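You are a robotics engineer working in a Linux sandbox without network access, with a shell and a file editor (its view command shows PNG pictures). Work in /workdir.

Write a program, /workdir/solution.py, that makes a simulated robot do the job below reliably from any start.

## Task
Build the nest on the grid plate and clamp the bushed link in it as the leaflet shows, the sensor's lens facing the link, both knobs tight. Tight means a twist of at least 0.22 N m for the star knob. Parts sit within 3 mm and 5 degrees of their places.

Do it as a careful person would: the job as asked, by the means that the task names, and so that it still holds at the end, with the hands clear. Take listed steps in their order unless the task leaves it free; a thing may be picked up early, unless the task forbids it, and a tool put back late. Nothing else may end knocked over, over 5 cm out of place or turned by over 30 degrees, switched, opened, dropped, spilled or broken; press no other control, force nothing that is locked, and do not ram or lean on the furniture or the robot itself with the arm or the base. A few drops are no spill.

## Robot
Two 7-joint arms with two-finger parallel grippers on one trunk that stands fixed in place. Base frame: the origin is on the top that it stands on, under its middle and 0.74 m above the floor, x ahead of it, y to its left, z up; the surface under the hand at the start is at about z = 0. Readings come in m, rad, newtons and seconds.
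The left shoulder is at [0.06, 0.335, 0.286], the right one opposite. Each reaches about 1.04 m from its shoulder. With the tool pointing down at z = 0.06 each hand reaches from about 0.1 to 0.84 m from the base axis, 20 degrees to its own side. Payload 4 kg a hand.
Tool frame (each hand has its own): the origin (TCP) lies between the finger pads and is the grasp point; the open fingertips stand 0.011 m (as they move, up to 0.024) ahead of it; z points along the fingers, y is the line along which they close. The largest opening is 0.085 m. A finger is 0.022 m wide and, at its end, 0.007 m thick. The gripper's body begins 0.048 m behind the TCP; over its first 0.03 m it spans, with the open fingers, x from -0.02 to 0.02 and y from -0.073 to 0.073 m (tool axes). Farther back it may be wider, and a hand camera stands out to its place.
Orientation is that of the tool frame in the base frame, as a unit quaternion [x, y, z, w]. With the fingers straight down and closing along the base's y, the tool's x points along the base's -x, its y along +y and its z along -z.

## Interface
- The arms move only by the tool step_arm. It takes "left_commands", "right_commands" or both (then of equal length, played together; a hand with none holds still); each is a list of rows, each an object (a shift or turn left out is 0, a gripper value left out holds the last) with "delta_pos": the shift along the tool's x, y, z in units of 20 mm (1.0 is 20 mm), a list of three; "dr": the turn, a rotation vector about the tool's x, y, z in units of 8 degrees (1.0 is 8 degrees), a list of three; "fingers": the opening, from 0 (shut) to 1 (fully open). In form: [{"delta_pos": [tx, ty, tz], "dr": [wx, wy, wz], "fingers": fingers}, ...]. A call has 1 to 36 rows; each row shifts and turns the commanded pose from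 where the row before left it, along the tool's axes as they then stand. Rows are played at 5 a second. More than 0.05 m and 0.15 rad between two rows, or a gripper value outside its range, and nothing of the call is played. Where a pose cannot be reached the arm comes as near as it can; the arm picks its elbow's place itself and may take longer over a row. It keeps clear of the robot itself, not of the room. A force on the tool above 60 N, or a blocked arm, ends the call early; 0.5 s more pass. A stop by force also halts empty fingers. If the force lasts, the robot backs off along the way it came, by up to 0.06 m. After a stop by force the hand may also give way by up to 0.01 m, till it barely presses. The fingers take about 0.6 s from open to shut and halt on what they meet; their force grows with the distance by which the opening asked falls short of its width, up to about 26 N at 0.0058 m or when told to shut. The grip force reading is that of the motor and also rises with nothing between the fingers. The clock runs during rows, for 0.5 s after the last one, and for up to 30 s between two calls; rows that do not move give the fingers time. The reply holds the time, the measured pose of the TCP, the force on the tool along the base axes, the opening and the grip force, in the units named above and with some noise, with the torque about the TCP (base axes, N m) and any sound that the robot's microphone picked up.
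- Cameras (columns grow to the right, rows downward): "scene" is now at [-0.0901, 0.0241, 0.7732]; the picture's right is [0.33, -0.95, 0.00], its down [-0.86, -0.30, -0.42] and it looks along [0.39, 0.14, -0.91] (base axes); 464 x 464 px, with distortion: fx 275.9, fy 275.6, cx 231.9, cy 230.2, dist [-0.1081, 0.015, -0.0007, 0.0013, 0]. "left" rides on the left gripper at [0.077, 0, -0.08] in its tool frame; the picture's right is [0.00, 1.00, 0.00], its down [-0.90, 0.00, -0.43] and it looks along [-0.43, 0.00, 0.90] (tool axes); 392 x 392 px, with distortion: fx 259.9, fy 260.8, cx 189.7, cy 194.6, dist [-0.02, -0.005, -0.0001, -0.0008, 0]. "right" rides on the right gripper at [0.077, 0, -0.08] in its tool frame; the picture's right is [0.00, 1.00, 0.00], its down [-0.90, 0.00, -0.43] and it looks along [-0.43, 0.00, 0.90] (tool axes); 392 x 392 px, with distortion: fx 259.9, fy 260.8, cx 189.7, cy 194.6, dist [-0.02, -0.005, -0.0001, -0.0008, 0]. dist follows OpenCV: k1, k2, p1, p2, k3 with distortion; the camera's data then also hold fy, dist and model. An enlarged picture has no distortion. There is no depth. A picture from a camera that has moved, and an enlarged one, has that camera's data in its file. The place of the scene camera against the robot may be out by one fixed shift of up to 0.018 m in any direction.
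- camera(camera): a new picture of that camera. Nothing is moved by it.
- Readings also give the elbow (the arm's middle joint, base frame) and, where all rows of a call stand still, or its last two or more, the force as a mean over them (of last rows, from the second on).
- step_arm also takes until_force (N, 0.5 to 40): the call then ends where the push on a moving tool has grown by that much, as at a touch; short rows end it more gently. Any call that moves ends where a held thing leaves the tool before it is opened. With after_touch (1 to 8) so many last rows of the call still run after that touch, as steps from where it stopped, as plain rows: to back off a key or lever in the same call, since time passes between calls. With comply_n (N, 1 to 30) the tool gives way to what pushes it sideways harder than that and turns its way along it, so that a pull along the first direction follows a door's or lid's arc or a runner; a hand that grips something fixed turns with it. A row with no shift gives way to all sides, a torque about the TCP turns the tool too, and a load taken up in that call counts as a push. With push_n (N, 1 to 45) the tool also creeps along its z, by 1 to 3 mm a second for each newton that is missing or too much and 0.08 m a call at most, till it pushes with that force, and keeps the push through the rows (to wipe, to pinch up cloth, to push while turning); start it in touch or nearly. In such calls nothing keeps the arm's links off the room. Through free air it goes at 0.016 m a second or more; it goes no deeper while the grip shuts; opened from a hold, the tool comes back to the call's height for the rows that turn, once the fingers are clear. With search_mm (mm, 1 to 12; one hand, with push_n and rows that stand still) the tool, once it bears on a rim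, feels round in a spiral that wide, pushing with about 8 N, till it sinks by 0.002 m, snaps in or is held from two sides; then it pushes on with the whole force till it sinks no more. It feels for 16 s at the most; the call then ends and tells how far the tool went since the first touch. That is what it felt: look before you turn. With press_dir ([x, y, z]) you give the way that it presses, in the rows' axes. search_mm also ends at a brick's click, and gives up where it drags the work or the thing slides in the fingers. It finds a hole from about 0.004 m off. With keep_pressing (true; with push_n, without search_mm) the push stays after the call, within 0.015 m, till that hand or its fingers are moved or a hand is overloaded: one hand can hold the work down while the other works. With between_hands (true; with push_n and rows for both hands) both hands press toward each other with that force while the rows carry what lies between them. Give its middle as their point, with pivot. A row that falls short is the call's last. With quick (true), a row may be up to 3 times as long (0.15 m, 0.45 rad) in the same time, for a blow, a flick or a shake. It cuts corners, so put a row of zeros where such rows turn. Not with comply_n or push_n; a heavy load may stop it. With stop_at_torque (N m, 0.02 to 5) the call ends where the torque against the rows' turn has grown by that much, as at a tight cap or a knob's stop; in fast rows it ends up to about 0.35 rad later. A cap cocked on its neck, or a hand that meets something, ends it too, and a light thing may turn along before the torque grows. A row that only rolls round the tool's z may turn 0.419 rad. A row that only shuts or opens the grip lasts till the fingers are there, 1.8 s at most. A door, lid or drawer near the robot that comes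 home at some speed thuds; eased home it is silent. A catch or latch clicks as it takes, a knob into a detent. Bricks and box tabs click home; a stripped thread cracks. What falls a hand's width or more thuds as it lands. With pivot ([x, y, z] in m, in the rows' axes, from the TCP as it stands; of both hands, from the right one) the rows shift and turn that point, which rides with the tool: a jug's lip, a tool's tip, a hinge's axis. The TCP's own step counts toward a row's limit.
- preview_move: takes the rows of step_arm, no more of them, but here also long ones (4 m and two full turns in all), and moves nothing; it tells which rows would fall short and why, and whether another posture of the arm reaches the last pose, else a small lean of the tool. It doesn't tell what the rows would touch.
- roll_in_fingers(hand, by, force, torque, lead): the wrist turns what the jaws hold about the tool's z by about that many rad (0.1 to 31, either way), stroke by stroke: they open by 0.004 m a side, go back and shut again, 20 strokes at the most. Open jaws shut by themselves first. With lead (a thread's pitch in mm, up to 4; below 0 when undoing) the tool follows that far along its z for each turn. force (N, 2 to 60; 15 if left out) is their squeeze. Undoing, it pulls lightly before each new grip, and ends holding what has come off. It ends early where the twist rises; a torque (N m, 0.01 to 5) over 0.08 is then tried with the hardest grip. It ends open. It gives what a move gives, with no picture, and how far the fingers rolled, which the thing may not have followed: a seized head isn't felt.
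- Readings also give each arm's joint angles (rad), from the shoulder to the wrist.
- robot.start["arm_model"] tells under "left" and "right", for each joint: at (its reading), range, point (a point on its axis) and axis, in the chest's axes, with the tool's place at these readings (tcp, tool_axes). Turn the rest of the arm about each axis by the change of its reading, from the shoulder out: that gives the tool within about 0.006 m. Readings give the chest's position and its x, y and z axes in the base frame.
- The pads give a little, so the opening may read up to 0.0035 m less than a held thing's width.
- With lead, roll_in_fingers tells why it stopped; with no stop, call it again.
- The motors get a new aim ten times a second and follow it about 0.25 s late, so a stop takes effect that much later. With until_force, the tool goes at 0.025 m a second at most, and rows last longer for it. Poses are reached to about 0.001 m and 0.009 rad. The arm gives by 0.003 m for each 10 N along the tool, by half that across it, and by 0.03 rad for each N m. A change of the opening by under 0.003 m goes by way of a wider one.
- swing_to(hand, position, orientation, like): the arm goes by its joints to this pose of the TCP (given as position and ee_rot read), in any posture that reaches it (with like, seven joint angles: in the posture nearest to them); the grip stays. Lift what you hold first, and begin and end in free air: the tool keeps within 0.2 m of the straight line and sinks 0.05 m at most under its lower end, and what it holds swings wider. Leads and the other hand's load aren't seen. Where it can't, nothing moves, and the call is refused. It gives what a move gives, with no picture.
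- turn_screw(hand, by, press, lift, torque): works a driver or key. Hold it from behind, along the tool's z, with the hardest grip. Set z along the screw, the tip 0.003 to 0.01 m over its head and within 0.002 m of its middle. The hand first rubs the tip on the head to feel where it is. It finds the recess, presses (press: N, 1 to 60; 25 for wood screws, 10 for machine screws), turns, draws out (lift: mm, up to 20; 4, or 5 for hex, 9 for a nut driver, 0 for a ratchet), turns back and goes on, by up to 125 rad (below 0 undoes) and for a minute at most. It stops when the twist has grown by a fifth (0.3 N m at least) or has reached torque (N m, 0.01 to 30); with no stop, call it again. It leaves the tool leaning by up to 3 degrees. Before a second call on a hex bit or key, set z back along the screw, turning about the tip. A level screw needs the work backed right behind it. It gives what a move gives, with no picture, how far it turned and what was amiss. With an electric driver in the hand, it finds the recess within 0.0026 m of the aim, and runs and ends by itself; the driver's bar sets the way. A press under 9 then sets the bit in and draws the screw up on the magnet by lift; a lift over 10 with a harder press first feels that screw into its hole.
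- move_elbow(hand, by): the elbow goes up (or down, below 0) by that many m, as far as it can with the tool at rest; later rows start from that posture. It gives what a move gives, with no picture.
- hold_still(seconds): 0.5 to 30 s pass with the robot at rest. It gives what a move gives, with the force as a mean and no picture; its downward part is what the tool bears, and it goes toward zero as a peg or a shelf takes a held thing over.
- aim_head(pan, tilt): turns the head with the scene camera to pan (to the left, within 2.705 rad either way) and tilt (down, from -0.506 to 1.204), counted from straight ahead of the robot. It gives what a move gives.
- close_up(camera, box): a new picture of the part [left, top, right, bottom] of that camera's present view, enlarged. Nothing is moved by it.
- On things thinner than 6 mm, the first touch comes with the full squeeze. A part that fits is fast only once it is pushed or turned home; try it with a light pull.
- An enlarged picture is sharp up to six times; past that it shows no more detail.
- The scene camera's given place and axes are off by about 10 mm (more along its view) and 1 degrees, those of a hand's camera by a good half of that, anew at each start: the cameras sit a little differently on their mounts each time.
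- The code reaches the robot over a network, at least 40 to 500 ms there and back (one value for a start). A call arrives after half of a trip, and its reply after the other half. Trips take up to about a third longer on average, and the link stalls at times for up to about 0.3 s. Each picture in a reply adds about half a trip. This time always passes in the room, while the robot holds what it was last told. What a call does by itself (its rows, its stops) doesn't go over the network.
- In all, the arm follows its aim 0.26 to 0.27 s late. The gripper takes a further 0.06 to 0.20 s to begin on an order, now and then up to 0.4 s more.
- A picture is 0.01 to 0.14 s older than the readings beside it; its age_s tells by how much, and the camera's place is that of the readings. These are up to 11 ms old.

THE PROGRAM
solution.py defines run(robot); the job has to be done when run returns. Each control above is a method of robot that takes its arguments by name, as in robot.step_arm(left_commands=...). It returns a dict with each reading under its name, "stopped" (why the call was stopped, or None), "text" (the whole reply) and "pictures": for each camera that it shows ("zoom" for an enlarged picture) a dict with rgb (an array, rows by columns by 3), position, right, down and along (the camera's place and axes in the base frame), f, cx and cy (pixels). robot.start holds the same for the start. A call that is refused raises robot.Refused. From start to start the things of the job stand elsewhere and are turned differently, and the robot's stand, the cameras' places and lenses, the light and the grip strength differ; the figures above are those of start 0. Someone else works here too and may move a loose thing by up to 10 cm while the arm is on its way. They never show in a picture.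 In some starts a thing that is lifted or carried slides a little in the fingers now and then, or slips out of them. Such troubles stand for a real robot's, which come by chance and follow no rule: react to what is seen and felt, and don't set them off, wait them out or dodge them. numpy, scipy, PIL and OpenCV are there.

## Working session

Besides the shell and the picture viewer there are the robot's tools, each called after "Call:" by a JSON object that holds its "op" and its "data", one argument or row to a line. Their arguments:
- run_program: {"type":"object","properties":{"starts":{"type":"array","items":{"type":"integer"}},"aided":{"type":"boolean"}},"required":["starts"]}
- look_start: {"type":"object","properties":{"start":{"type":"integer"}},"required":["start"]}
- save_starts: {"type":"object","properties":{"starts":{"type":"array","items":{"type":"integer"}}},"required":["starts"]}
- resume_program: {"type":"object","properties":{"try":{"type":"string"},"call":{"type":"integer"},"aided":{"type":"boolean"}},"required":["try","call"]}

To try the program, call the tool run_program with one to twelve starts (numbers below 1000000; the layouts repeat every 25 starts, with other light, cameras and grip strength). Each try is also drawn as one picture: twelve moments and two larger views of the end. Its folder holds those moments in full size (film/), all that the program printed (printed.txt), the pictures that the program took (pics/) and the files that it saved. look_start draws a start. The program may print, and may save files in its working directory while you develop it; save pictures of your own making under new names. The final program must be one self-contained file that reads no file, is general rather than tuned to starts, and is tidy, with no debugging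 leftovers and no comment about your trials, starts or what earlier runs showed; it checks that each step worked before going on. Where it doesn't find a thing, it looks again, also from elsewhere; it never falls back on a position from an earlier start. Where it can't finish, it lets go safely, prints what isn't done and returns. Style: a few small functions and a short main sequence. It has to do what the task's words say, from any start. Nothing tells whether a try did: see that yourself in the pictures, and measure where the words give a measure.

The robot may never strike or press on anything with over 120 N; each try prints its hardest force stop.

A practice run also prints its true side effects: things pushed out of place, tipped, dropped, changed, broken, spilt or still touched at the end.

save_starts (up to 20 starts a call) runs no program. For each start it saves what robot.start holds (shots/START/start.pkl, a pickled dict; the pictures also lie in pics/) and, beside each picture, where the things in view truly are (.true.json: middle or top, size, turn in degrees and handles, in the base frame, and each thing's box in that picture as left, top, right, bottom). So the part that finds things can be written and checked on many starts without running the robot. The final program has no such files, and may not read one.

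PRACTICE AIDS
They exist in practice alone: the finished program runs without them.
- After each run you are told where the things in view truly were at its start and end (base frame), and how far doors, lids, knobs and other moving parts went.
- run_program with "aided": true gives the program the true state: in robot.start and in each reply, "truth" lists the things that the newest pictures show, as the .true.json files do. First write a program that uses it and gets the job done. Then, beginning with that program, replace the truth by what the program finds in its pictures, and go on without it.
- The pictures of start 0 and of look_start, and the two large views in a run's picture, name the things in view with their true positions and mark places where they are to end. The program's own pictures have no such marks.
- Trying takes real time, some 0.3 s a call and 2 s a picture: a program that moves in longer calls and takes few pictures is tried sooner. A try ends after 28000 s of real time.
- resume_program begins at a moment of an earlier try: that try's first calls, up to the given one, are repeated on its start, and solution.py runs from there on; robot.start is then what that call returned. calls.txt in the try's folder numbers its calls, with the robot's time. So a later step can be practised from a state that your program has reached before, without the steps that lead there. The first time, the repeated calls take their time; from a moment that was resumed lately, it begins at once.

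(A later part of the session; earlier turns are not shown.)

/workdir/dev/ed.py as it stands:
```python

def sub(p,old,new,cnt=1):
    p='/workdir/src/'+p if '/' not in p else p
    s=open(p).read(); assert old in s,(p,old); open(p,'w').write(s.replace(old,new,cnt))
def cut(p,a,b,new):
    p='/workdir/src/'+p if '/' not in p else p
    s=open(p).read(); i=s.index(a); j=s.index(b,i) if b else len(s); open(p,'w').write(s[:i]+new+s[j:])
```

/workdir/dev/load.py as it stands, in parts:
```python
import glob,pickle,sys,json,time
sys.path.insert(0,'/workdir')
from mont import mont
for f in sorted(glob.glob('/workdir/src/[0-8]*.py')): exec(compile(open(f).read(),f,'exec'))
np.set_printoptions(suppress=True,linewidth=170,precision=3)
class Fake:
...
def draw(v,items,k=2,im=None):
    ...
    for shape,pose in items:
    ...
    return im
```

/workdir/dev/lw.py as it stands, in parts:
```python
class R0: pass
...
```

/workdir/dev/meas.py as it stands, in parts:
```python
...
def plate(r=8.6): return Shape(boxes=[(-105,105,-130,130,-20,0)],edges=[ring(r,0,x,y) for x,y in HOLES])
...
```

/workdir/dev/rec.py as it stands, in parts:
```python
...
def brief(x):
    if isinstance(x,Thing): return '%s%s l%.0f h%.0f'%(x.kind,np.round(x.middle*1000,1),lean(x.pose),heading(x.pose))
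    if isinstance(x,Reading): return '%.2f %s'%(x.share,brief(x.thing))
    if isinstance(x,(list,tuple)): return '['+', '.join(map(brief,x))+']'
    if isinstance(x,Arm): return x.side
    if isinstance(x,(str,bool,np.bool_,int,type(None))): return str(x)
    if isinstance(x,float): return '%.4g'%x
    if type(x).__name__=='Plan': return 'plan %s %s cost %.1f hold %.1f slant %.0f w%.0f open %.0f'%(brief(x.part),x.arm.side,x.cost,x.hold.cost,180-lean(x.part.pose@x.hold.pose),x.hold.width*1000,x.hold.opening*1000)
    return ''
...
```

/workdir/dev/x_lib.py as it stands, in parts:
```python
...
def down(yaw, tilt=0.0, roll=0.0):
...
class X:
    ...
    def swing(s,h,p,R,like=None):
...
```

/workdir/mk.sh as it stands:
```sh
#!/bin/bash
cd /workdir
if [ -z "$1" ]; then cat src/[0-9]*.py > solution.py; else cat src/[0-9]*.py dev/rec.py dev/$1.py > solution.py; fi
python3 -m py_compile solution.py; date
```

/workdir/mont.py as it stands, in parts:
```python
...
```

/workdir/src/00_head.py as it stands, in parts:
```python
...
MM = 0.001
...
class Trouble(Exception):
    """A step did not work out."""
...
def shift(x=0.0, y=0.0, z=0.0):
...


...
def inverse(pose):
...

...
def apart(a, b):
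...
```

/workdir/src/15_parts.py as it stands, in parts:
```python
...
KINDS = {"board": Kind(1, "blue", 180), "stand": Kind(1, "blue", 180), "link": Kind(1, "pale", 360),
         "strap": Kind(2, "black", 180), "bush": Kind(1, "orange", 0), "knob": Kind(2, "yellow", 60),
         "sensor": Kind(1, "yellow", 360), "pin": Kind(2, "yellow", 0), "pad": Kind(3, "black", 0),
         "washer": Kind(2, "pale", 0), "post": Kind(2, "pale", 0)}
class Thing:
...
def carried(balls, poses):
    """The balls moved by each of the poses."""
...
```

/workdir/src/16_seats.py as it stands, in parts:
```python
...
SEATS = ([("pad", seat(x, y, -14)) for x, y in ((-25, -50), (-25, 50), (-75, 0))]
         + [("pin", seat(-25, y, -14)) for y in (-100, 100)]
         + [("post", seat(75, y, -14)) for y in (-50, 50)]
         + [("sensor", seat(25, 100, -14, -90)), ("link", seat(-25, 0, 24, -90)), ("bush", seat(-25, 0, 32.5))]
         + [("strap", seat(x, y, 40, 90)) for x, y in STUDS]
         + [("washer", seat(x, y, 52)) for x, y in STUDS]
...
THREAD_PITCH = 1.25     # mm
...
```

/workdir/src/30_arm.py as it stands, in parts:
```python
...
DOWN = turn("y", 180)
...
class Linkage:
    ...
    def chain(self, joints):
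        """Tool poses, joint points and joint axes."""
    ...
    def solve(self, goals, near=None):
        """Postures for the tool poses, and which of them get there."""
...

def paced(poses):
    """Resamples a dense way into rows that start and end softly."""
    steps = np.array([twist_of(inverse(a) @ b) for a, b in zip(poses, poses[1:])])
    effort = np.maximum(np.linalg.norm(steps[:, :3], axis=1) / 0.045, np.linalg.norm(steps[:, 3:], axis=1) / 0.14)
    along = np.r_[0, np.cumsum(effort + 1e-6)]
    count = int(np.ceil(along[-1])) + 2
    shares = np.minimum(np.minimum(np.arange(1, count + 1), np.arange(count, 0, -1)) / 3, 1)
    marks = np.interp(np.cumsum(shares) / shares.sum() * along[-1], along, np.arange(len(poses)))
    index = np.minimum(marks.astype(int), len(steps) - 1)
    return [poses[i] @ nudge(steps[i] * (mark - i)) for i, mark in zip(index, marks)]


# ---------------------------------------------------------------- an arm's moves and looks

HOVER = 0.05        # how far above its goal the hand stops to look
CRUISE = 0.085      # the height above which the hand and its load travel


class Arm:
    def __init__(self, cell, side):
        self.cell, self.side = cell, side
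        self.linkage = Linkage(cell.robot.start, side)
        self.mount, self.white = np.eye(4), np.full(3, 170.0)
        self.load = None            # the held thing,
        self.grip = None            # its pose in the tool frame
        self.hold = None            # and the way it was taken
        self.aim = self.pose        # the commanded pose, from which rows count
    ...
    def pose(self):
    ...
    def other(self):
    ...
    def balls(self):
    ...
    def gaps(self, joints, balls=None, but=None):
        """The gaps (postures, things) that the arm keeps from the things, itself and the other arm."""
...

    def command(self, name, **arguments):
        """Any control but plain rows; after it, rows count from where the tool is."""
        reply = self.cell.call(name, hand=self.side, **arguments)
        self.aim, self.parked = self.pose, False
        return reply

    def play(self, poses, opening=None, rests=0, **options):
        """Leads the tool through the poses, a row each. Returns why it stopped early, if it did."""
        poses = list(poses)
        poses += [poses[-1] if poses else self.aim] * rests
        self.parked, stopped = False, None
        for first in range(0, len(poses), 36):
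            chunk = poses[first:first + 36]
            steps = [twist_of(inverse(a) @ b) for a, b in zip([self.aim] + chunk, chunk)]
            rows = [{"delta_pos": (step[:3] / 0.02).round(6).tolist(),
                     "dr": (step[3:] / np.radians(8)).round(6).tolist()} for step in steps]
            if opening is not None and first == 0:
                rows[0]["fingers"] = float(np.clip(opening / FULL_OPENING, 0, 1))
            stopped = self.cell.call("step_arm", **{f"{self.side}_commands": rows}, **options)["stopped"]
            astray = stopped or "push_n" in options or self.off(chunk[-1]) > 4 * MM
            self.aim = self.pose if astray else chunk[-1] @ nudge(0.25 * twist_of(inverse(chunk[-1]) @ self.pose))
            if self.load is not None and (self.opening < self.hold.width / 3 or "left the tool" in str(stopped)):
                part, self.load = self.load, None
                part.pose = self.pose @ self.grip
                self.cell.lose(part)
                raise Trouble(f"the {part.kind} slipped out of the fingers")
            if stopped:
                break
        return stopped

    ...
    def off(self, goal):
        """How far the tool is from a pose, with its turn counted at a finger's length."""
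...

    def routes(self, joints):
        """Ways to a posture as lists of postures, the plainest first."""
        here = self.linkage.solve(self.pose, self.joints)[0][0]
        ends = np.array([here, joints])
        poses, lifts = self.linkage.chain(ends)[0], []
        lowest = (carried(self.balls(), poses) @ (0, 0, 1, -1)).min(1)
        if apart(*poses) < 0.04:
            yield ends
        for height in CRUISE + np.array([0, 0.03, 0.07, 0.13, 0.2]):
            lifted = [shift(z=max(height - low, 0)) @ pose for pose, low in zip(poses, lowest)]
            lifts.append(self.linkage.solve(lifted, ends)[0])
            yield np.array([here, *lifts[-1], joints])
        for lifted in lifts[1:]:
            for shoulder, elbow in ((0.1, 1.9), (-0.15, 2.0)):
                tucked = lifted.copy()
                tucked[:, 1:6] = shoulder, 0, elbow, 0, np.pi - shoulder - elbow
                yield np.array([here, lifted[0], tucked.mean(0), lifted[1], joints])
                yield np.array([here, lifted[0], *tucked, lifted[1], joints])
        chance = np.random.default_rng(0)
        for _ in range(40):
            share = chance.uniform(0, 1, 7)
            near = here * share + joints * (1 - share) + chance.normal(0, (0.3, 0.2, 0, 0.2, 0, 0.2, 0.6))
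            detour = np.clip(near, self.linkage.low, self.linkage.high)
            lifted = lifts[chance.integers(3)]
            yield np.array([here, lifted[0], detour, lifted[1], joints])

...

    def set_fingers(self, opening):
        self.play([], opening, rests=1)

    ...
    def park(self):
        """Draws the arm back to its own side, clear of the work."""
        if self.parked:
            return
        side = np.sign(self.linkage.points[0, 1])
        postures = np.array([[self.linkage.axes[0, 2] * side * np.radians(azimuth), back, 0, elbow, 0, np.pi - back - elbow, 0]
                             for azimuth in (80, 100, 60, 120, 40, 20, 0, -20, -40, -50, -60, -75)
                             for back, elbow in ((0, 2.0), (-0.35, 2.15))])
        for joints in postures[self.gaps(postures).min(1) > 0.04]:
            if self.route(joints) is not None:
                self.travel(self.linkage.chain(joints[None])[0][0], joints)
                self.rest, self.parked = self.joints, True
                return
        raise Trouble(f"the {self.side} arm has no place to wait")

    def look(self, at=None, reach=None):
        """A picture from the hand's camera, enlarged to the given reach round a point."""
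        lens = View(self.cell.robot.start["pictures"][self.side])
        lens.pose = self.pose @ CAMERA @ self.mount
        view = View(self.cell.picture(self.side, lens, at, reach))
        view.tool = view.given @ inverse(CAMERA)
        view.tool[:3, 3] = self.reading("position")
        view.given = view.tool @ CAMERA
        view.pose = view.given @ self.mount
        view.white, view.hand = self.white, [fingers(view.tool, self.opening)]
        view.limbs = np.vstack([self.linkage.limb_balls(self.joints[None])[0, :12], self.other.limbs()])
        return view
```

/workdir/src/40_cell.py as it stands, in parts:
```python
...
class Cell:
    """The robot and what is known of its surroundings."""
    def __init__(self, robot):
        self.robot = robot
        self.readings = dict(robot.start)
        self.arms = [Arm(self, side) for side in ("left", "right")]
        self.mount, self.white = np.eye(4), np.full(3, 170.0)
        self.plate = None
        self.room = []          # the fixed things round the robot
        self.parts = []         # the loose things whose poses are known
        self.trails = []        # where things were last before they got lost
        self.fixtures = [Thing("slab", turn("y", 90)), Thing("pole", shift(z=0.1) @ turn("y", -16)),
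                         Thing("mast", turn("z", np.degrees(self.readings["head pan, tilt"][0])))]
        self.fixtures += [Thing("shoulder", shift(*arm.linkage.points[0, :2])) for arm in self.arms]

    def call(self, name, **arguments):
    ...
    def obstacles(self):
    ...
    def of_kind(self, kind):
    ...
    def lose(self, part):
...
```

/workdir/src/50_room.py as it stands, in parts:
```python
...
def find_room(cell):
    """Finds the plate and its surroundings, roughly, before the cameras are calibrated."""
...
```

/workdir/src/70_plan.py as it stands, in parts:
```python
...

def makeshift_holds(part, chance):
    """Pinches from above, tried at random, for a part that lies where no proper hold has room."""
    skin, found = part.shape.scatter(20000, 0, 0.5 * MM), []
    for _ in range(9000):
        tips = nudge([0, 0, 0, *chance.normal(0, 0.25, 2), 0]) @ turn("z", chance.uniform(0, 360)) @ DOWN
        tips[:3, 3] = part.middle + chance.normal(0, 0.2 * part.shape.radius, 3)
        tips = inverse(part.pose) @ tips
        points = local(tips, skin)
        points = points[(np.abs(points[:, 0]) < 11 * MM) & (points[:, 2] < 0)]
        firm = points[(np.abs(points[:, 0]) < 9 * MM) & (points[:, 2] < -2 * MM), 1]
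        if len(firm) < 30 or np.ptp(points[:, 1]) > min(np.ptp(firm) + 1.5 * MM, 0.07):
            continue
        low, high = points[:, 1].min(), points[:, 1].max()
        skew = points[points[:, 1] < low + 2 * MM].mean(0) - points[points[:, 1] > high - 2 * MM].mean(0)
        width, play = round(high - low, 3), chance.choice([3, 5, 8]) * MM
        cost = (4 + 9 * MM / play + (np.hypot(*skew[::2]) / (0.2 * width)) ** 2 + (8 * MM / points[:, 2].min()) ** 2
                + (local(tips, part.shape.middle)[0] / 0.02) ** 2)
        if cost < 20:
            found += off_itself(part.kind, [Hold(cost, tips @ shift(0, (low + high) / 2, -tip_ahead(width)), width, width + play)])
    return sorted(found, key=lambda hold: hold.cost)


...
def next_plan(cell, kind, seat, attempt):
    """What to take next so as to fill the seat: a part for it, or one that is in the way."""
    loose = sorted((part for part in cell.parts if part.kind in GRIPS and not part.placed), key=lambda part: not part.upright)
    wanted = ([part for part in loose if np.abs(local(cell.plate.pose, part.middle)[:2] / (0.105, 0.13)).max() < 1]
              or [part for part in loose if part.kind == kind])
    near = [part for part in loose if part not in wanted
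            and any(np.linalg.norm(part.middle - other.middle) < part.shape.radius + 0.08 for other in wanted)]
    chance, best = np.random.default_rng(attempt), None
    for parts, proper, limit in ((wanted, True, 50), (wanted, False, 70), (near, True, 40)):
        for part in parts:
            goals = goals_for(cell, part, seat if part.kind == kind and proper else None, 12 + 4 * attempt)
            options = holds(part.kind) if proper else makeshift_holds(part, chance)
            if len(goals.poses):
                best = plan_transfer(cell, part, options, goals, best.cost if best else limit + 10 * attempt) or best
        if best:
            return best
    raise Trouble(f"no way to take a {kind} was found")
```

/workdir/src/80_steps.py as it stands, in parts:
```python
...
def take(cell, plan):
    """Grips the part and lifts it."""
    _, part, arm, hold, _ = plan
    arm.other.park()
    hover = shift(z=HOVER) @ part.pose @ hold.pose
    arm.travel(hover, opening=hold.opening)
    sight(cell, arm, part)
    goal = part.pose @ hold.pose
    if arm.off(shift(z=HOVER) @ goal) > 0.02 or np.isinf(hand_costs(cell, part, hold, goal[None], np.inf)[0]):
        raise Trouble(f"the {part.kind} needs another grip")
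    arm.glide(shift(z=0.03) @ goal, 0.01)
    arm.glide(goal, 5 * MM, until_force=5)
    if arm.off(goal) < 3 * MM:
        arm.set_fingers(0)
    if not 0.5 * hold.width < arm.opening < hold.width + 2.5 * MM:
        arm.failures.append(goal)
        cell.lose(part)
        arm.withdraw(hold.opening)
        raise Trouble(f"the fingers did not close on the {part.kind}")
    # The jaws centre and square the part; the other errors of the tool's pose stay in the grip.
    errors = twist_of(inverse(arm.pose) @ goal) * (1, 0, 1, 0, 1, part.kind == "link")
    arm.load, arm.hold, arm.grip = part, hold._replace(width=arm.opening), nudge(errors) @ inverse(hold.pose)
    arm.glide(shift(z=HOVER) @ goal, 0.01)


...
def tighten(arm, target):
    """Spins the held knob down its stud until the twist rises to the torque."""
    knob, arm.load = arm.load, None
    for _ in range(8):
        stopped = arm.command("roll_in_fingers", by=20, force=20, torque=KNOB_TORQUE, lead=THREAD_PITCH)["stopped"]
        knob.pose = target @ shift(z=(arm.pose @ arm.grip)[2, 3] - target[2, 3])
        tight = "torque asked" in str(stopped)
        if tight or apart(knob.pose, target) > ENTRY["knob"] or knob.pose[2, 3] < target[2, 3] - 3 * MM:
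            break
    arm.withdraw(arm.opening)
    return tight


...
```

```bash
cd /workdir && cat > dev/t14.py <<'E'
exec(open('/workdir/dev/load.py').read()); exec(open('/workdir/dev/lw.py').read())
d=pickle.load(open('runs/010_start13/log.pkl','rb'))
r=R0(); r.start=d['start']; cell=Cell(r)
last=None
for e in d['log']:
    rd=e['rd']; k=(tuple(rd['left_joint angles']),tuple(rd['right_joint angles']))
    if last is None or np.abs(np.array(k)-last).max()>.15: print('%4.0f %-9s'%(e['t'],e['tag']),np.round(k[0],2),np.round(k[1],2),rd['right_elbow'])
    last=np.array(k)
print([ (k,p[:3,3]) for k,p,*_ in d['final'] if k in('slab','leaflet')])
print(cell.arms[1].linkage.points,cell.arms[1].linkage.rest)
E
python3 dev/t14.py | cut -c1-170 | awk 'NR<30 || NR>48'
```

```text
   7 calibrate [-1.07 -0.    0.34  2.01  0.    1.14  0.  ] [ 1.01  0.75 -0.09  0.92 -0.26  1.6   1.96] [0.2191, -0.0908, 0.5933]
  10 calibrate [-1.07 -0.01  0.34  2.01  0.    1.14  0.  ] [1.47 0.52 0.1  1.65 0.19 0.96 1.59] [0.087, -0.1239, 0.6501]
  14 calibrate [-1.07 -0.01  0.34  2.01  0.    1.14  0.  ] [ 0.92  0.37  0.04  1.98 -0.75  0.47  1.25] [0.1568, -0.2088, 0.6752]
  18 calibrate [-1.07 -0.01  0.34  2.01  0.    1.14  0.  ] [ 1.85  0.61  0.67  1.67 -0.48  0.84  0.24] [-0.0009, -0.0918, 0.6282]
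  24 calibrate [-1.07 -0.01  0.34  2.01  0.    1.14  0.  ] [ 1.56  0.59  0.42  1.6  -0.27  1.01 -1.64] [0.0689, -0.0912, 0.6331]
  29 calibrate [-1.07 -0.    0.34  2.01  0.    1.14  0.  ] [ 1.47  0.89  0.4   0.8  -0.14  1.52 -1.68] [0.0988, -0.0039, 0.5495]
  34 calibrate_scene [-1.07 -0.01  0.34  2.01  0.    1.14  0.  ] [ 1.11 -0.    0.06  2.   -0.    1.14  0.  ] [0.0651, -0.331, 0.7068]
  42 calibrate [-0.25  0.03 -0.4   2.02 -0.26  1.33  2.36] [ 1.11 -0.    0.06  2.   -0.    1.14  0.  ] [0.0651, -0.331, 0.7068]
  45 calibrate [ 0.54  0.16 -0.64  2.32  0.46  0.74  1.24] [ 1.11 -0.    0.06  2.   -0.    1.14  0.  ] [0.0651, -0.331, 0.7068]
  51 calibrate [ 1.02 -0.11 -0.78  2.38  0.55  0.96 -2.  ] [ 1.11 -0.    0.06  2.   -0.    1.14  0.  ] [0.0651, -0.331, 0.7068]
  55 calibrate [ 0.15  0.1  -0.17  2.4   0.02  0.64  0.33] [ 1.11 -0.    0.06  2.   -0.    1.14  0.  ] [0.0651, -0.331, 0.7068]
  60 calibrate [ 0.64  0.2   0.01  2.27 -0.    0.67 -1.79] [ 1.11 -0.    0.06  2.   -0.    1.14  0.  ] [0.0651, -0.331, 0.7068]
  62 calibrate [ 1.15  0.   -0.27  2.31  0.23  1.13 -2.63] [ 1.11 -0.    0.06  2.   -0.    1.14  0.  ] [0.0651, -0.331, 0.7068]
  67 search    [-0.15 -0.07  1.21  2.02  0.07  1.14 -0.07] [ 1.11 -0.    0.06  2.   -0.    1.14  0.  ] [0.0651, -0.331, 0.7068]
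 113 inspect   [ 0.61  0.41  0.22  1.89 -0.12  0.85  0.81] [ 1.11 -0.    0.06  2.   -0.    1.14  0.  ] [0.0651, -0.331, 0.7068]
 119 inspect   [ 0.76  0.42  0.79  2.06 -0.74  0.9  -1.16] [ 1.11 -0.    0.06  2.   -0.    1.14  0.  ] [0.0651, -0.331, 0.7068]
 140 search    [ 1.17  0.53  0.82  1.47 -0.39  1.31 -1.66] [ 1.11 -0.    0.06  2.   -0.    1.14  0.  ] [0.0651, -0.331, 0.7068]
 145 search    [ 0.2  -0.23  0.94  2.16  0.21  1.13  0.  ] [ 1.11 -0.    0.06  2.   -0.    1.14  0.  ] [0.0651, -0.331, 0.7068]
 163 search    [-0.   -0.1   1.33  2.02  0.1   1.14 -0.11] [ 2.05  0.26 -0.43  1.76  0.12  1.14  1.51] [0.0177, -0.2313, 0.6919]
 195 inspect   [ 1.79  0.19 -0.67  2.16  0.44  0.98  0.93] [ 1.37 -0.42  0.39  2.16  0.16  1.37 -0.34] [0.0319, -0.4933, 0.6721]
 204 inspect   [ 1.25 -0.07 -0.21  2.39 -0.38  0.75 -1.71] [ 1.37 -0.41  0.39  2.16  0.16  1.37 -0.34] [0.0319, -0.4933, 0.6721]
 222 search    [ 0.29  0.78  0.42  1.   -0.5   1.58 -0.9 ] [ 1.37 -0.41  0.39  2.16  0.16  1.37 -0.34] [0.0319, -0.4933, 0.6721]
 233 search    [ 1.11  0.21 -0.33  1.76  0.35  1.1   1.86] [ 1.37 -0.41  0.39  2.16  0.16  1.37 -0.34] [0.0319, -0.4933, 0.6721]
 240 search    [-0.5   0.47  0.63  1.5  -0.28  1.26  1.91] [ 1.37 -0.41  0.39  2.16  0.16  1.37 -0.34] [0.0319, -0.4933, 0.6721]
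 246 search    [ 1.61  0.09  0.22  1.95 -0.02  1.11 -1.57] [ 1.37 -0.41  0.39  2.16  0.16  1.37 -0.34] [0.0319, -0.4933, 0.6721]
 251 search    [ 0.72  0.5   0.65  1.57 -0.6   1.22 -1.35] [ 1.37 -0.41  0.39  2.16  0.16  1.37 -0.34] [0.0319, -0.4933, 0.6721]
 255 search    [ 1.1   0.04  0.31  2.16 -0.01  0.94 -0.64] [ 1.37 -0.41  0.39  2.16  0.16  1.37 -0.34] [0.0319, -0.4933, 0.6721]
 267 sight     [ 0.06 -0.14  1.36  2.02  0.15  1.15 -0.16] [ 1.05  1.05  0.29  0.83 -0.26  1.29  0.22] [0.246, -0.0132, 0.4911]
 279 see_grip  [ 0.06 -0.14  1.36  2.02  0.15  1.15 -0.16] [ 1.65  0.74  0.54  1.57 -0.44  0.95 -1.23] [0.0458, -0.042, 0.5925]
 710 sight     [ 2.47  1.04 -0.06  1.13  0.12  1.67  0.07] [ 1.17 -0.02  0.47  2.01  0.01  1.14 -0.01] [0.0625, -0.3371, 0.7088]
 748 sight     [ 2.41  0.64  0.06  1.76 -0.15  0.91 -0.43] [ 1.17 -0.02  0.47  2.01  0.01  1.14 -0.01] [0.0625, -0.3371, 0.7088]
 819 sight     [ 1.75 -0.41  0.42  2.17  0.16  1.36 -0.34] [ 2.29  0.84 -0.49  1.59  0.95  1.2  -2.43] [-0.1407, -0.0913, 0.5678]
 856 sight     [ 1.75 -0.41  0.42  2.17  0.16  1.36 -0.34] [ 2.15  0.79 -0.29  1.63  0.92  1.    0.94] [-0.101, -0.081, 0.5835]
 864 see_grip  [ 1.75 -0.41  0.42  2.17  0.16  1.36 -0.34] [ 2.25  0.76 -0.12  1.64  0.8   0.91  1.03] [-0.1191, -0.1005, 0.588]
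 899 sight     [ 1.75 -0.41  0.42  2.17  0.16  1.36 -0.34] [ 2.79  0.88  0.44  1.44  0.17  1.07 -2.04] [-0.2452, -0.2132, 0.5526]
[('slab', array([0., 0., 0.])), ('leaflet', array([0.399, 0.08 , 0.   ])), ('slab', array([ 0.513, -0.089,  0.032]))]
[[ 0.06  -0.33   0.158]
 [ 0.064 -0.334  0.286]
 [ 0.127 -0.268  0.476]
 [ 0.18  -0.195  0.666]
 [ 0.307 -0.035  0.621]
 [ 0.374  0.044  0.598]
 [ 0.373  0.044  0.43 ]] [ 0.873  0.445  0.004  1.343 -0.002  1.353  2.272]
```

```bash
cd /workdir && cat >> dev/lw.py <<'E'
def state(run,i=None,t=None):
    d=pickle.load(open(f'/workdir/runs/{run}/log.pkl','rb'))
    r=R0(); r.start=d['start']; cell=Cell(r)
    if i is None: i=max(k for k,e in enumerate(d['log']) if e['t']<=t)
    e=d['log'][i]; cell.readings.update(e['rd']); th=[]
    for k,p,pl,u in e['things'][5:]:
        x=Thing(k,p,u); x.placed=pl; th.append(x)
    cell.room=[x for x in th if x.kind not in KINDS]; cell.plate=cell.room[0]; cell.parts=[x for x in th if x.kind in KINDS]
    cell.mount=d['scene']
    for a in cell.arms:
        a.mount=d['mounts'][a.side]; a.rest=a.joints; a.aim=a.pose
        if a.side in e['grips']:
            k,a.grip=e['grips'][a.side]; a.load=min(cell.of_kind(k),key=lambda p:(p.placed,apart(p.pose,a.pose)))
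    return cell,d,i
E
cat > dev/t15.py <<'E'
exec(open('/workdir/dev/load.py').read()); exec(open('/workdir/dev/lw.py').read())
for run,t,side,goal in (('010_start1',204,1,[0.258,0.145,0.103]),('010_start6',802,1,[.344,.3,.118])):
    cell,d,i=state(run,t=t); arm=cell.arms[side]; print(d['log'][i]['tag'],arm.joints,arm.other.joints,arm.pose[:3,3],arm.pose[:3,2])
    names=[x.kind for x in cell.obstacles() if x is not arm.load]+['self','other']
    g=arm.pose.copy(); g[:3,3]=goal
    j=arm.linkage.solve(g)[0][0]; print(j)
    for n,stops in enumerate(arm.routes(j)):
        dense=np.vstack([np.linspace(a,b,int(np.abs(b-a).max()/.03)+2) for a,b in zip(stops,stops[1:])]); t0=time.time(); G=arm.gaps(dense)
        k=np.unravel_index(G.argmin(),G.shape); print(n,len(dense),'%.3fs'%(time.time()-t0),names[k[1]],k[0],'%.1f start %.1f'%(G.min()*1000,G[0,k[1]]*1000))
        if n>5: break
E
OMP_NUM_THREADS=1 python3 dev/t15.py; grep -B22 -A3 "NOTE Another go at the pad" runs/010_start1/debug.txt | head -32 | cut -c1-200
```

```text
see_grip [ 1.093  1.11  -0.541  0.871  0.157  1.127 -1.913] [-0.59  -0.028  0.794  2.019  0.021  1.143 -0.019] [0.155 0.353 0.093] [-0.3    0.168 -0.939]
[ 0.895  0.727 -0.117  1.571 -0.348  0.905 -1.281]
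0 33 0.025s other 3 5.6 start 22.1
1 38 0.018s other 5 -2.6 start 22.1
2 46 0.020s other 8 -4.7 start 22.1
3 60 0.024s other 14 -3.2 start 22.1
4 87 0.033s other 27 -16.9 start 22.1
5 71 0.026s other 8 -4.3 start 22.1
6 93 0.024s other 10 -8.8 start 22.1
sight [ 1.325  0.675 -0.138  1.649 -0.07   0.494 -2.74 ] [-0.684 -0.023  0.707  2.018  0.019  1.145 -0.016] [0.115 0.258 0.111] [-0.069  0.332 -0.941]
[ 1.003  0.897 -0.087  1.138 -0.211  0.858 -2.307]
0 23 0.015s other 1 9.8 start 9.9
1 25 0.013s other 3 -1.0 start 9.9
2 33 0.017s other 7 -9.8 start 9.9
3 43 0.015s other 7 -12.8 start 9.9
4 59 0.021s other 7 -16.8 start 9.9
5 55 0.019s other 3 -1.0 start 9.9
6 71 0.020s other 3 -1.0 start 9.9
  370   177  52 > misfit  pad[304.3 200.5  36.7] l0 h-60  []
  370   177  52     refit 0.96 pad[305.  200.3  37.2] l0 h-60 d [ 0.2  0.3 -0.1] dh -0.0
  370   177  52 NOTE A pad is in its place.
  370   177  52 > next_plan  pad  0
  376   177  52 < next_plan [3.917, pad[150.6 357.4  19. ] l0 h0, right, [1.4, , 0.0238, 0.0338], [, , 24]]
  376   177  52 > take  [3.917, pad[150.6 357.4  19. ] l0 h0, right, [1.4, , 0.0238, 0.0338], [, , 24]]
  382   184  52       #92 step_arm {} [112.6 610.3 266.2] F [-0.6, 0.7, 1.1] open 34.2 None
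  382   184  52   travel left [0.111 0.611 0.266] off 1.6 dt 7.0 dq 0.81
  392   194  52       #93 step_arm {} [352.1 289.8 255.6] F [0.4, -0.6, 0.6] open 33.6 None
  395   196  52       #94 step_arm {} [153.8 353.6  92. ] F [0.5, -1.0, -0.3] open 33.6 None
  395   196  52   travel right [0.156 0.354 0.094] off 3.2 dt 11.9 
  395   196  52 > sight  right pad[150.6 357.4  19. ] l0 h0
  396   196  53 study right [] []
  398   196  54     refit 0.91 pad[150.5 357.7  19. ] l0 h0 d [-0.1  0.3  0. ] dh 0.0
  399   198  54       #97 step_arm {} [154.4 354.2  73.3] F [0.9, -0.9, 0.0] open 33.6 None
  402   200  54       #98 step_arm {'until_force': 5} [155.2 353.9  45.2] F [-0.4, 0.6, -0.4] open 33.6 None
  403   202  54       #99 step_arm {} [155.2 353.9  45.4] F [-0.8, -0.3, 0.2] open 23.9 None
  405   204  54       #100 step_arm {} [155.2 353.3  93.4] F [0.0, -0.6, -0.1] open 23.9 None
  405   204  54 > see_grip right
  407   204  55     inhand 0.88 [-0.1 -0.1 -0. ] [ 0.6 -0.3 -0.2]
  407   204  55 < see_grip False
  407   204  55 > bring right [, , 24]
  410   204  55 NOTE Another go at the pad: the right arm found no way to [0.258 0.145 0.103]
  410   204  55 > unload  right
  410   204  55 > bring right [, , 0]
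  414   204  55 NOTE Setting the part down where the hand is: the right arm found no way to [0.056 0.158 0.07 ]
  414   204  55 > set_down  right 
  424   211  55       #102 step_arm {'until_force': 3} [155.3 354.8  45.2] F [0.0, -0.2, 0.2] open 23.9 stopped in row 15 (right hand): the force on the tool changed by as much as was asked; the comma
  426   212  55       #103 step_arm {} [155.2 354.8  45.1] F [1.0, -0.5, -0.2] open 34.0 None
  428   214  55       #104 step_arm {} [155.1 354.8  95.4] F [0.4, -0.7, 0.5] open 34.0 None
  428   214  55 > next_plan  pad  1
  431   214  55 < next_plan [3.548, pad[149.9 357.7  19. ] l0 h0, right, [1.4, , 0.0238, 0.0338], [, , 24]]
```

```bash
cd /workdir && cat > dev/x7.py <<'E'
def run(robot):
    cell=Cell(robot); find_room(cell); L,R=cell.arms
    def sw(arm,q):
        q=np.array(q,float); p=arm.linkage.chain(q[None])[0][0]; t=cell.readings['t']; q0=arm.joints; t0=_tm.time()
        try:
            r=arm.command('swing_to',position=p[:3,3].tolist(),orientation=Rotation.from_matrix(p[:3,:3]).as_quat().tolist(),like=q.tolist())
            print('dq %.2f dx %.2f'%(np.abs(q-q0).max(),np.linalg.norm(arm.linkage.chain(q0[None])[0][0][:3,3]-p[:3,3])),'dt %.1f real %.1f'%(r['t']-t,_tm.time()-t0),'err',np.round(arm.joints-q,2),'off %.1f'%(arm.off(p)*1000),r['stopped'],r['text'][:130].split('\n')[0])
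        except Trouble as e: print('dq %.2f'%np.abs(q-q0).max(),e)
    s=L.linkage.axes[0,2]
    sw(L,[s*1.4,0,0,2,0,1.14,0])
    sw(L,[s*1.4+.8,0,.8*1,2,0,1.14,0])
    sw(L,[s*1.4,0,0,2,0,1.14,0])
    sw(L,[s*1.4,0,0,2,0,1.14,2.6])
    sw(L,[s*1.4,0,0,2,0,1.14,-2.6])
    sw(L,[s*1.4,0.05,0,2,0,1.14,-2.5])
    g=shift(.3,.17,.16)@DOWN
    q=R.linkage.solve(g)[0][0]; sw(R,q)
    q2=R.linkage.solve(g,q+np.array([.3,0,.5,0,0,0,0]))[0][0]; sw(R,q2); sw(R,q)
    sw(R,[-s*1.4,0,0,2,0,1.14,0])
    sw(R,[s*.5,0,0,2,0,1.14,0])
    sw(L,[s*2.5,0,0,2,0,1.14,0])
    sw(L,[s*-.5,0,0,2,0,1.14,0])
    sw(L,L.linkage.solve(shift(.62,.2,.1)@DOWN)[0][0])
E
./mk.sh x7
```

```text
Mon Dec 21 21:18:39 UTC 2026
```

Call:
{"op": "run_program", "data": {
  "starts": [0],
  "aided": true
}}

```text
start 0: the program ran to its end; ended at 83 s after 14 calls; force stops 0; side effects: link nest leaflet is still touched; picture: runs/011_start0/film.png
truly, at the start (base frame, m): rest pad middle [0.247, 0.39, 0.019], turned 144.0 degrees; part sensor middle [0.612, 0.585, 0.03], turned -53.0 degrees; locating pin middle [0.561, 0.433, 0.03], turned 92.0 degrees; heel post middle [0.355, 0.356, 0.027], turned -50.0 degrees; heel post middle [0.482, 0.148, 0.027], turned 15.0 degrees; alloy link middle [0.185, -0.186, 0.017], turned -103.0 degrees; orange bush middle [0.325, 0.672, 0.018], turned -85.0 degrees; clamp strap middle [0.541, -0.169, 0.006], turned 42.0 degrees; thick washer middle [0.484, 0.515, 0.011], turned -107.0 degrees; clamp strap middle [0.315, -0.244, 0.006], turned 13.0 degrees; thick washer middle [0.467, 0.457, 0.011], turned -107.0 degrees; star knob middle [0.183, 0.156, 0.011], turned 83.0 degrees; star knob middle [0.416, -0.264, 0.011], turned -97.0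 degrees; leaflet middle [0.619, 0.175, 0.133], turned -93.0 degrees; washer stand middle [0.476, 0.486, 0.006], turned -107.0 degrees; blue parts board middle [0.325, 0.495, 0.011], turned -90.0 degrees
truly, at the end (base frame, m): rest pad middle [0.247, 0.39, 0.019], turned 144.0 degrees; rest pad middle [0.23, 0.643, 0.019], turned -127.0 degrees; part sensor middle [0.612, 0.585, 0.03], turned -53.0 degrees; locating pin middle [0.153, 0.639, 0.03], turned 25.0 degrees; locating pin middle [0.561, 0.433, 0.03], turned 92.0 degrees; heel post middle [0.355, 0.356, 0.027], turned -50.0 degrees; heel post middle [0.482, 0.148, 0.027], turned 15.0 degrees; alloy link middle [0.185, -0.186, 0.017], turned -103.0 degrees; orange bush middle [0.325, 0.672, 0.018], turned -85.0 degrees; clamp strap middle [0.541, -0.169, 0.006], turned 42.0 degrees; thick washer middle [0.484, 0.515, 0.011], turned -107.0 degrees; clamp strap middle [0.315, -0.244, 0.006], turned 13.0 degrees; thick washer middle [0.467, 0.457, 0.011], turned -107.0 degrees; star knob middle [0.183, 0.156, 0.011], turned 83.0 degrees; star knob middle [0.416, -0.264, 0.011], turned -97.0 degrees; leaflet middle [0.654, 0.175, 0.133], turned -90.0 degrees
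dq 2.72 dx 0.38 dt 9.3 real 7.9 err [ 0.27 -0.01  0.28  0.01 -0.   -0.   -0.  ] off 0.5 None t: 9.3
dq 0.53 dx 0.01 dt 2.3 real 2.6 err [-0.52  0.01 -0.52 -0.01 -0.01 -0.   -0.  ] off 0.5 None t: 11.6
dq 0.28 dx 0.01 dt 1.7 real 1.2 err [ 0.27 -0.01  0.28  0.01 -0.   -0.    0.  ] off 0.5 None t: 13.3
dq 2.60 dx 0.00 dt 8.5 real 6.2 err [ 0.34 -0.01  0.34  0.01  0.    0.   -0.  ] off 0.4 None t: 21.8
dq 5.20 dx 0.00 dt 15.9 real 13.6 err [ 0.37 -0.01  0.37  0.01  0.    0.   -0.01] off 0.2 None t: 37.7
dq 0.37 dx 0.01 dt 1.8 real 1.8 err [ 0.05 -0.    0.05  0.   -0.    0.    0.  ] off 0.7 None t: 39.5
dq 0.55 dx 0.26 dt 2.6 real 2.1 err [-0.02 -0.   -0.04  0.    0.03 -0.   -0.02] off 0.8 None t: 42.1
dq 0.35 dx 0.00 dt 1.9 real 1.4 err [-0.03 -0.01 -0.06  0.    0.04 -0.01 -0.03] off 0.3 None t: 44.0
dq 0.25 dx 0.00 dt 1.7 real 1.9 err [-0.02  0.   -0.04 -0.    0.03  0.   -0.02] off 0.3 None t: 45.7
dq 2.00 dx 0.31 dt 6.8 real 4.8 err [-0. -0.  0.  0. -0. -0.  0.] off 0.6 None t: 52.5
dq 1.90 dx 0.47 dt 5.8 real 3.9 err [ 0.38 -0.01  0.38  0.01  0.    0.   -0.  ] off 0.3 None t: 58.3
dq 2.50 dx 0.30 dt 8.2 real 5.4 err [ 0.63 -0.02  0.62  0.02  0.01  0.   -0.01] off 0.2 None t: 66.5
dq 2.37 dx 0.57 dt 6.9 real 5.8 err [-0.25  0.01 -0.25 -0.01  0.    0.   -0.  ] off 0.3 None t: 73.4
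dq 2.92 dx 0.35 dt 9.4 real 10.8 err [-0.   -0.03 -0.03  0.02  0.01  0.04 -0.02] off 21.7 None t: 82.8
```

```bash
cd /workdir && python3 - <<'E'
exec(open('dev/ed.py').read())
cut('30_arm.py','def paced(poses):','# ---------------------------------------------------------------- an arm\'s moves','''# ---------------------------------------------------------------- finding a way

HOVER = 0.05        # how far above its goal the hand stops to look
CRUISE = 0.085      # the height above which the hand and its load travel
LEVERS = np.array([0.7, 0.7, 0.5, 0.55, 0.3, 0.35, 0.15])      # how far each joint moves the hand per radian


class Way:
    """The search for joint moves between two postures that keep a margin from everything."""

    def __init__(self, arm, ends, margin):
        self.arm, self.ends, self.margin = arm, ends, margin
        self.tools, self.end_gaps = arm.linkage.chain(ends)[0], self.gaps(ends)

    def lowest(self, tools):
        return (carried(self.arm.balls(), tools) @ (0, 0, 1, -1)).min(1)

    def gaps(self, joints):
        """The arm's gaps, and one more that keeps it high."""
        return np.c_[self.arm.gaps(joints), 0.025 + 0.4 * (self.lowest(self.arm.linkage.chain(joints)[0]) - CRUISE)]

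    def advance(self, a, b):
        """The last clear posture on the move from a to b. Near a cramped end less room will do."""
        count = int(np.linalg.norm((b - a) * LEVERS) / min(0.02, 1.5 * self.margin)) + 2
        postures = np.linspace(a, b, count)
        for first in range(1, count, 12):
            chunk = postures[first:first + 12]
            away = np.linalg.norm(self.arm.linkage.chain(chunk)[0][:, None, :3, 3] - self.tools[:, :3, 3], axis=-1)
            wanted = np.minimum(self.end_gaps - 2 * MM + 10 * self.margin * away[..., None], self.margin).min(1)
            blocked = (self.gaps(chunk) < wanted).any(1)
            if blocked.any():
                return postures[first + blocked.argmax() - 1]
        return b

    def clear(self, stops):
        return all(self.advance(a, b) is b for a, b in zip(stops, stops[1:]))

    def plain(self):
        """The direct move, or one that rises, crosses and comes down."""
        options = [list(self.ends)]
        for height in CRUISE + np.array([0.01, 0.04, 0.09, 0.16]):
            lifted = [shift(z=max(height - low, 0)) @ tool for tool, low in zip(self.tools, self.lowest(self.tools))]
            options.append([self.ends[0], *self.arm.linkage.solve(lifted, self.ends)[0], self.ends[1]])
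        return next(filter(self.clear, options), None)

    def grow(self, tree, target):
        """Extends the nearest of the tree's paths toward a posture."""
        path = min(tree, key=lambda path: np.linalg.norm((path[-1] - target) * LEVERS))
        reached = self.advance(path[-1], target)
        if reached is target or np.abs(reached - path[-1]).max() > 0.01:
            path = path + [reached]
            tree.append(path)
        return path

    def winding(self):
        """A way found by growing a tree of random moves from each end until the two meet."""
        trees, linkage, chance = [[[end]] for end in self.ends], self.arm.linkage, self.arm.cell.chance
        for count in range(300):
            share = chance.uniform(0, 1, 7)
            spread = chance.uniform(0.1, 0.8) * np.array([1, 0.8, 1, 0.8, 1, 1, 2.5])
            target = self.ends[0] * share + self.ends[1] * (1 - share) + chance.normal(0, spread)
            path = self.grow(trees[count % 2], np.clip(target, linkage.low + 0.03, linkage.high - 0.03))
            back = self.grow(trees[1 - count % 2], path[-1])
            if back[-1] is path[-1]:
                return (path + back[-2::-1])[::-1 if count % 2 else 1]
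        return None

    def shortened(self, stops):
        """The way without the stops that can be left out."""
        if len(stops) <= 2:
            return stops
        last = next((i for i in range(len(stops) - 1, 1, -1) if self.clear([stops[0], stops[i]])), 1)
        return stops[:1] + self.shortened(stops[last:])


def find_way(arm, joints):
    """The postures by which the arm gets to this one, with as much room as can be had; or None."""
    wide, narrow, tight = (Way(arm, np.array([arm.joints, joints]), margin * MM) for margin in (25, 13, 6))
    for way, method in ((wide, Way.plain), (narrow, Way.plain), (narrow, Way.winding), (tight, Way.winding)):
        if stops := method(way):
            return way.shortened(stops)
    return None


''')
cut('30_arm.py','HOVER = 0.05        # how far above its goal the hand stops to look\nCRUISE = 0.085      # the height above which the hand and its load travel\n\n\nclass Arm','class Arm','')
cut('30_arm.py','    def routes(self, joints):','    def set_fingers','''    def swing(self, joints, tool=None):
        """Moves the joints straight to a posture. Returns why it stopped early, if it did."""
        count = int(np.abs(joints - self.joints)[:6].max()) + 1
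        postures = np.linspace(self.joints, joints, count + 1)[1:]
        tools = self.linkage.chain(postures)[0]
        tools[-1] = tools[-1] if tool is None else tool
        for posture, tool in zip(postures, tools):
            stopped = self.command("swing_to", position=tool[:3, 3].tolist(), like=posture.tolist(),
                                   orientation=Rotation.from_matrix(tool[:3, :3]).as_quat().tolist())
            if stopped:
                return stopped
        return None

    def follow(self, stops, goal=None):
        """Swings from stop to stop; if the arm meets something, it goes back to the last one."""
        for last, stop in zip(stops, stops[1:]):
            if stopped := self.swing(stop, goal if stop is stops[-1] else None):
                self.swing(last)
                raise Trouble(f"the {self.side} arm was held up: {stopped}")

    def travel(self, goal, joints=None):
        """Goes to a pose by a free way and comes to rest there."""
        stops = find_way(self, self.linkage.solve(goal)[0][0] if joints is None else joints)
        try:
            if stops is None:
                raise Trouble(f"the {self.side} arm found no way to {np.round(goal[:3, 3], 3)}")
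            self.follow(stops, goal)
        except Trouble:
            self.failures.append(goal)
            raise

''')
cut('30_arm.py','        postures = np.array([[self.linkage.axes[0, 2] * side','    def look(self, at','''        postures = np.array([[self.linkage.axes[0, 2] * side * np.radians(azimuth), 0.1, 0, 2.05, 0, 1.0, 0]
                             for azimuth in (80, 100, 60, 120, 40, 20, 0, -20, -40, -55, -70)])
        for joints in postures[self.gaps(postures).min(1) > 0.03]:
            if stops := find_way(self, joints):
                self.follow(stops)
                self.rest, self.parked = self.joints, True
                return
        raise Trouble(f"the {self.side} arm has no place to wait")

''')
cut('30_arm.py','    def command(self, name','    def play(self','''    def command(self, name, **arguments):
        """Any control but plain rows; after it, rows count from where the tool is."""
        stopped = self.cell.call(name, hand=self.side, **arguments)["stopped"]
        self.aim, self.parked = self.pose, False
        self.feel_load(stopped)
        return stopped

    def feel_load(self, stopped):
        if self.load is not None and (self.opening < self.hold.width / 3 or "left the tool" in str(stopped)):
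            part, self.load = self.load, None
            part.pose = self.pose @ self.grip
            self.cell.lose(part)
            raise Trouble(f"the {part.kind} slipped out of the fingers")

''')
cut('30_arm.py','            if self.load is not None and (self.opening < self.hold.width / 3','            if stopped:\n                break','            self.feel_load(stopped)\n')
sub('40_cell.py','        self.plate = None\n','        self.chance = np.random.default_rng(0)\n        self.plate = None\n')
sub('80_steps.py','''    hover = shift(z=HOVER) @ part.pose @ hold.pose
    arm.travel(hover, opening=hold.opening)
''','''    if abs(arm.opening - hold.opening) > 1.5 * MM:
        arm.set_fingers(hold.opening)
    arm.travel(shift(z=HOVER) @ part.pose @ hold.pose)
''')
sub('80_steps.py','lead=THREAD_PITCH)["stopped"]','lead=THREAD_PITCH)')
sub('70_plan.py','def makeshift_holds(part, chance):','def makeshift_holds(part, chance):')
sub('70_plan.py','    chance, best = np.random.default_rng(attempt), None\n','    best = None\n')
sub('70_plan.py','makeshift_holds(part, chance)\n            if','makeshift_holds(part, cell.chance)\n            if')
sub('/workdir/dev/rec.py',"    if isinstance(x,(list,tuple)): return","    if type(x).__name__=='Goals': return ''\n    if isinstance(x,(list,tuple)) and type(x).__name__!='Plan': return")
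E
grep -n "HOVER = \|CRUISE = " src/*.py
cat > dev/t15.py <<'E'
exec(open('/workdir/dev/load.py').read()); exec(open('/workdir/dev/lw.py').read())
def rep(arm,j):
    t0=time.time(); s=find_way(arm,j); print('  %.1fs'%(time.time()-t0),None if s is None else len(s))
    if s:
        for a,b in zip(s,s[1:]):
            G=arm.gaps(np.linspace(a,b,60)); print('    ',b,arm.linkage.chain(b[None])[0][0][:3,3],'gap %.0f'%(G[:,1:].min()*1000))
for run,t,side,goal in (('010_start1',204,1,[0.258,0.145,0.103]),('010_start6',802,1,[.344,.3,.118])):
    cell,d,i=state(run,t=t); arm=cell.arms[side]; print(run)
    g=arm.pose.copy(); g[:3,3]=goal
    rep(arm,arm.linkage.solve(g)[0][0])
for t,side in ((521,0),(545,0),(864,1)):
    cell,d,i=state('010_start13',t=t+.6); arm=cell.arms[side]; print(t,d['log'][i]['tag'],arm.joints,arm.other.joints)
    g=shift(z=.047)@cell.plate.pose@SEATS[8][1]@inverse(arm.grip)
    for k in range(2): rep(arm,arm.linkage.solve(g)[0][0])
    side=np.sign(arm.other.linkage.points[0,1]); o=arm.other
    P=np.array([[o.linkage.axes[0, 2] * side * np.radians(azimuth), 0.1, 0, 2.05, 0, 1.0, 0] for azimuth in (80, 100, 60, 120, 40, 20, 0, -20, -40, -55, -70)]); print(o.gaps(P).min(1),o.linkage.chain(P)[0][-2,:3,3])
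E
OMP_NUM_THREADS=1 python3 dev/t15.py
```

```text
src/30_arm.py:133:HOVER = 0.05        # how far above its goal the hand stops to look
src/30_arm.py:134:CRUISE = 0.085      # the height above which the hand and its load travel
010_start1
  0.2s 3
     [ 1.083  1.092 -0.54   0.885  0.126  1.124 -1.934] [0.153 0.352 0.104] gap 16
     [ 0.895  0.727 -0.117  1.571 -0.348  0.905 -1.281] [0.258 0.145 0.103] gap 16
010_start6
  0.4s 3
     [ 0.898  0.287  0.136  1.707  0.364  0.371 -0.999] [0.536 0.08  0.349] gap 9
     [ 1.003  0.897 -0.087  1.138 -0.211  0.858 -2.307] [0.344 0.3   0.118] gap 20
521 see_grip [ 2.14   0.583 -0.578  2.115  0.63   0.941  0.108] [ 1.173 -0.019  0.469  2.014  0.014  1.141 -0.007]
  4.7s 4
     [ 1.622  0.228 -0.755  2.247  0.242  1.07  -0.158] [-0.033  0.178  0.173] gap 16
     [ 1.212  0.195 -0.413  2.32  -0.014  1.109 -0.098] [0.039 0.211 0.174] gap 13
     [ 0.404  0.27  -0.023  2.258 -0.167  0.938 -0.311] [0.221 0.209 0.143] gap 13
  14.2s 5
     [ 2.213  0.548 -0.605  2.015 -0.055  0.717 -0.06 ] [-0.297  0.253  0.12 ] gap 45
     [ 2.007  0.287 -0.285  2.319 -0.026  1.096  0.103] [-0.028  0.257  0.16 ] gap 9
     [ 1.777  0.207 -0.209  2.306  0.186  0.972 -0.16 ] [0.029 0.159 0.154] gap 9
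     [ 0.404  0.27  -0.023  2.258 -0.167  0.938 -0.311] [0.221 0.209 0.143] gap 6
[-0.196 -0.114 -0.249 -0.003 -0.261 -0.225 -0.157 -0.058  0.014  0.045  0.045] [ 0.232 -0.081  0.223]
545 see_grip [ 2.22   0.672 -0.478  1.787  0.52   0.937  0.429] [ 1.173 -0.019  0.469  2.014  0.014  1.141 -0.007]
  5.9s 5
     [ 1.761  0.225 -0.8    2.178  0.408  1.291  0.788] [-0.013  0.157  0.211] gap 13
     [ 1.956  0.046 -0.491  1.919  0.432  1.804  2.119] [0.038 0.149 0.359] gap 14
     [ 1.279 -0.194 -0.533  2.37   0.833  1.085  1.247] [0.211 0.104 0.3  ] gap 45
     [ 0.683  0.156 -0.001  2.348  0.024  0.809  0.083] [0.217 0.207 0.144] gap 22
  7.5s 3
     [ 2.09  -0.328 -1.094  2.349  0.556  1.539 -0.847] [0.023 0.185 0.341] gap 18
     [ 0.683  0.156 -0.001  2.348  0.024  0.809  0.083] [0.217 0.207 0.144] gap 19
[-0.196 -0.114 -0.249 -0.003 -0.261 -0.225 -0.157 -0.058  0.014  0.045  0.045] [ 0.232 -0.081  0.223]
864 see_grip [ 2.253  0.761 -0.119  1.642  0.803  0.909  1.03 ] [ 1.752 -0.412  0.422  2.166  0.164  1.36  -0.344]
  17.7s None
  18.2s None
[0.045 0.045 0.045 0.045 0.045 0.045 0.045 0.045 0.045 0.045 0.045] [0.232 0.081 0.223]
```

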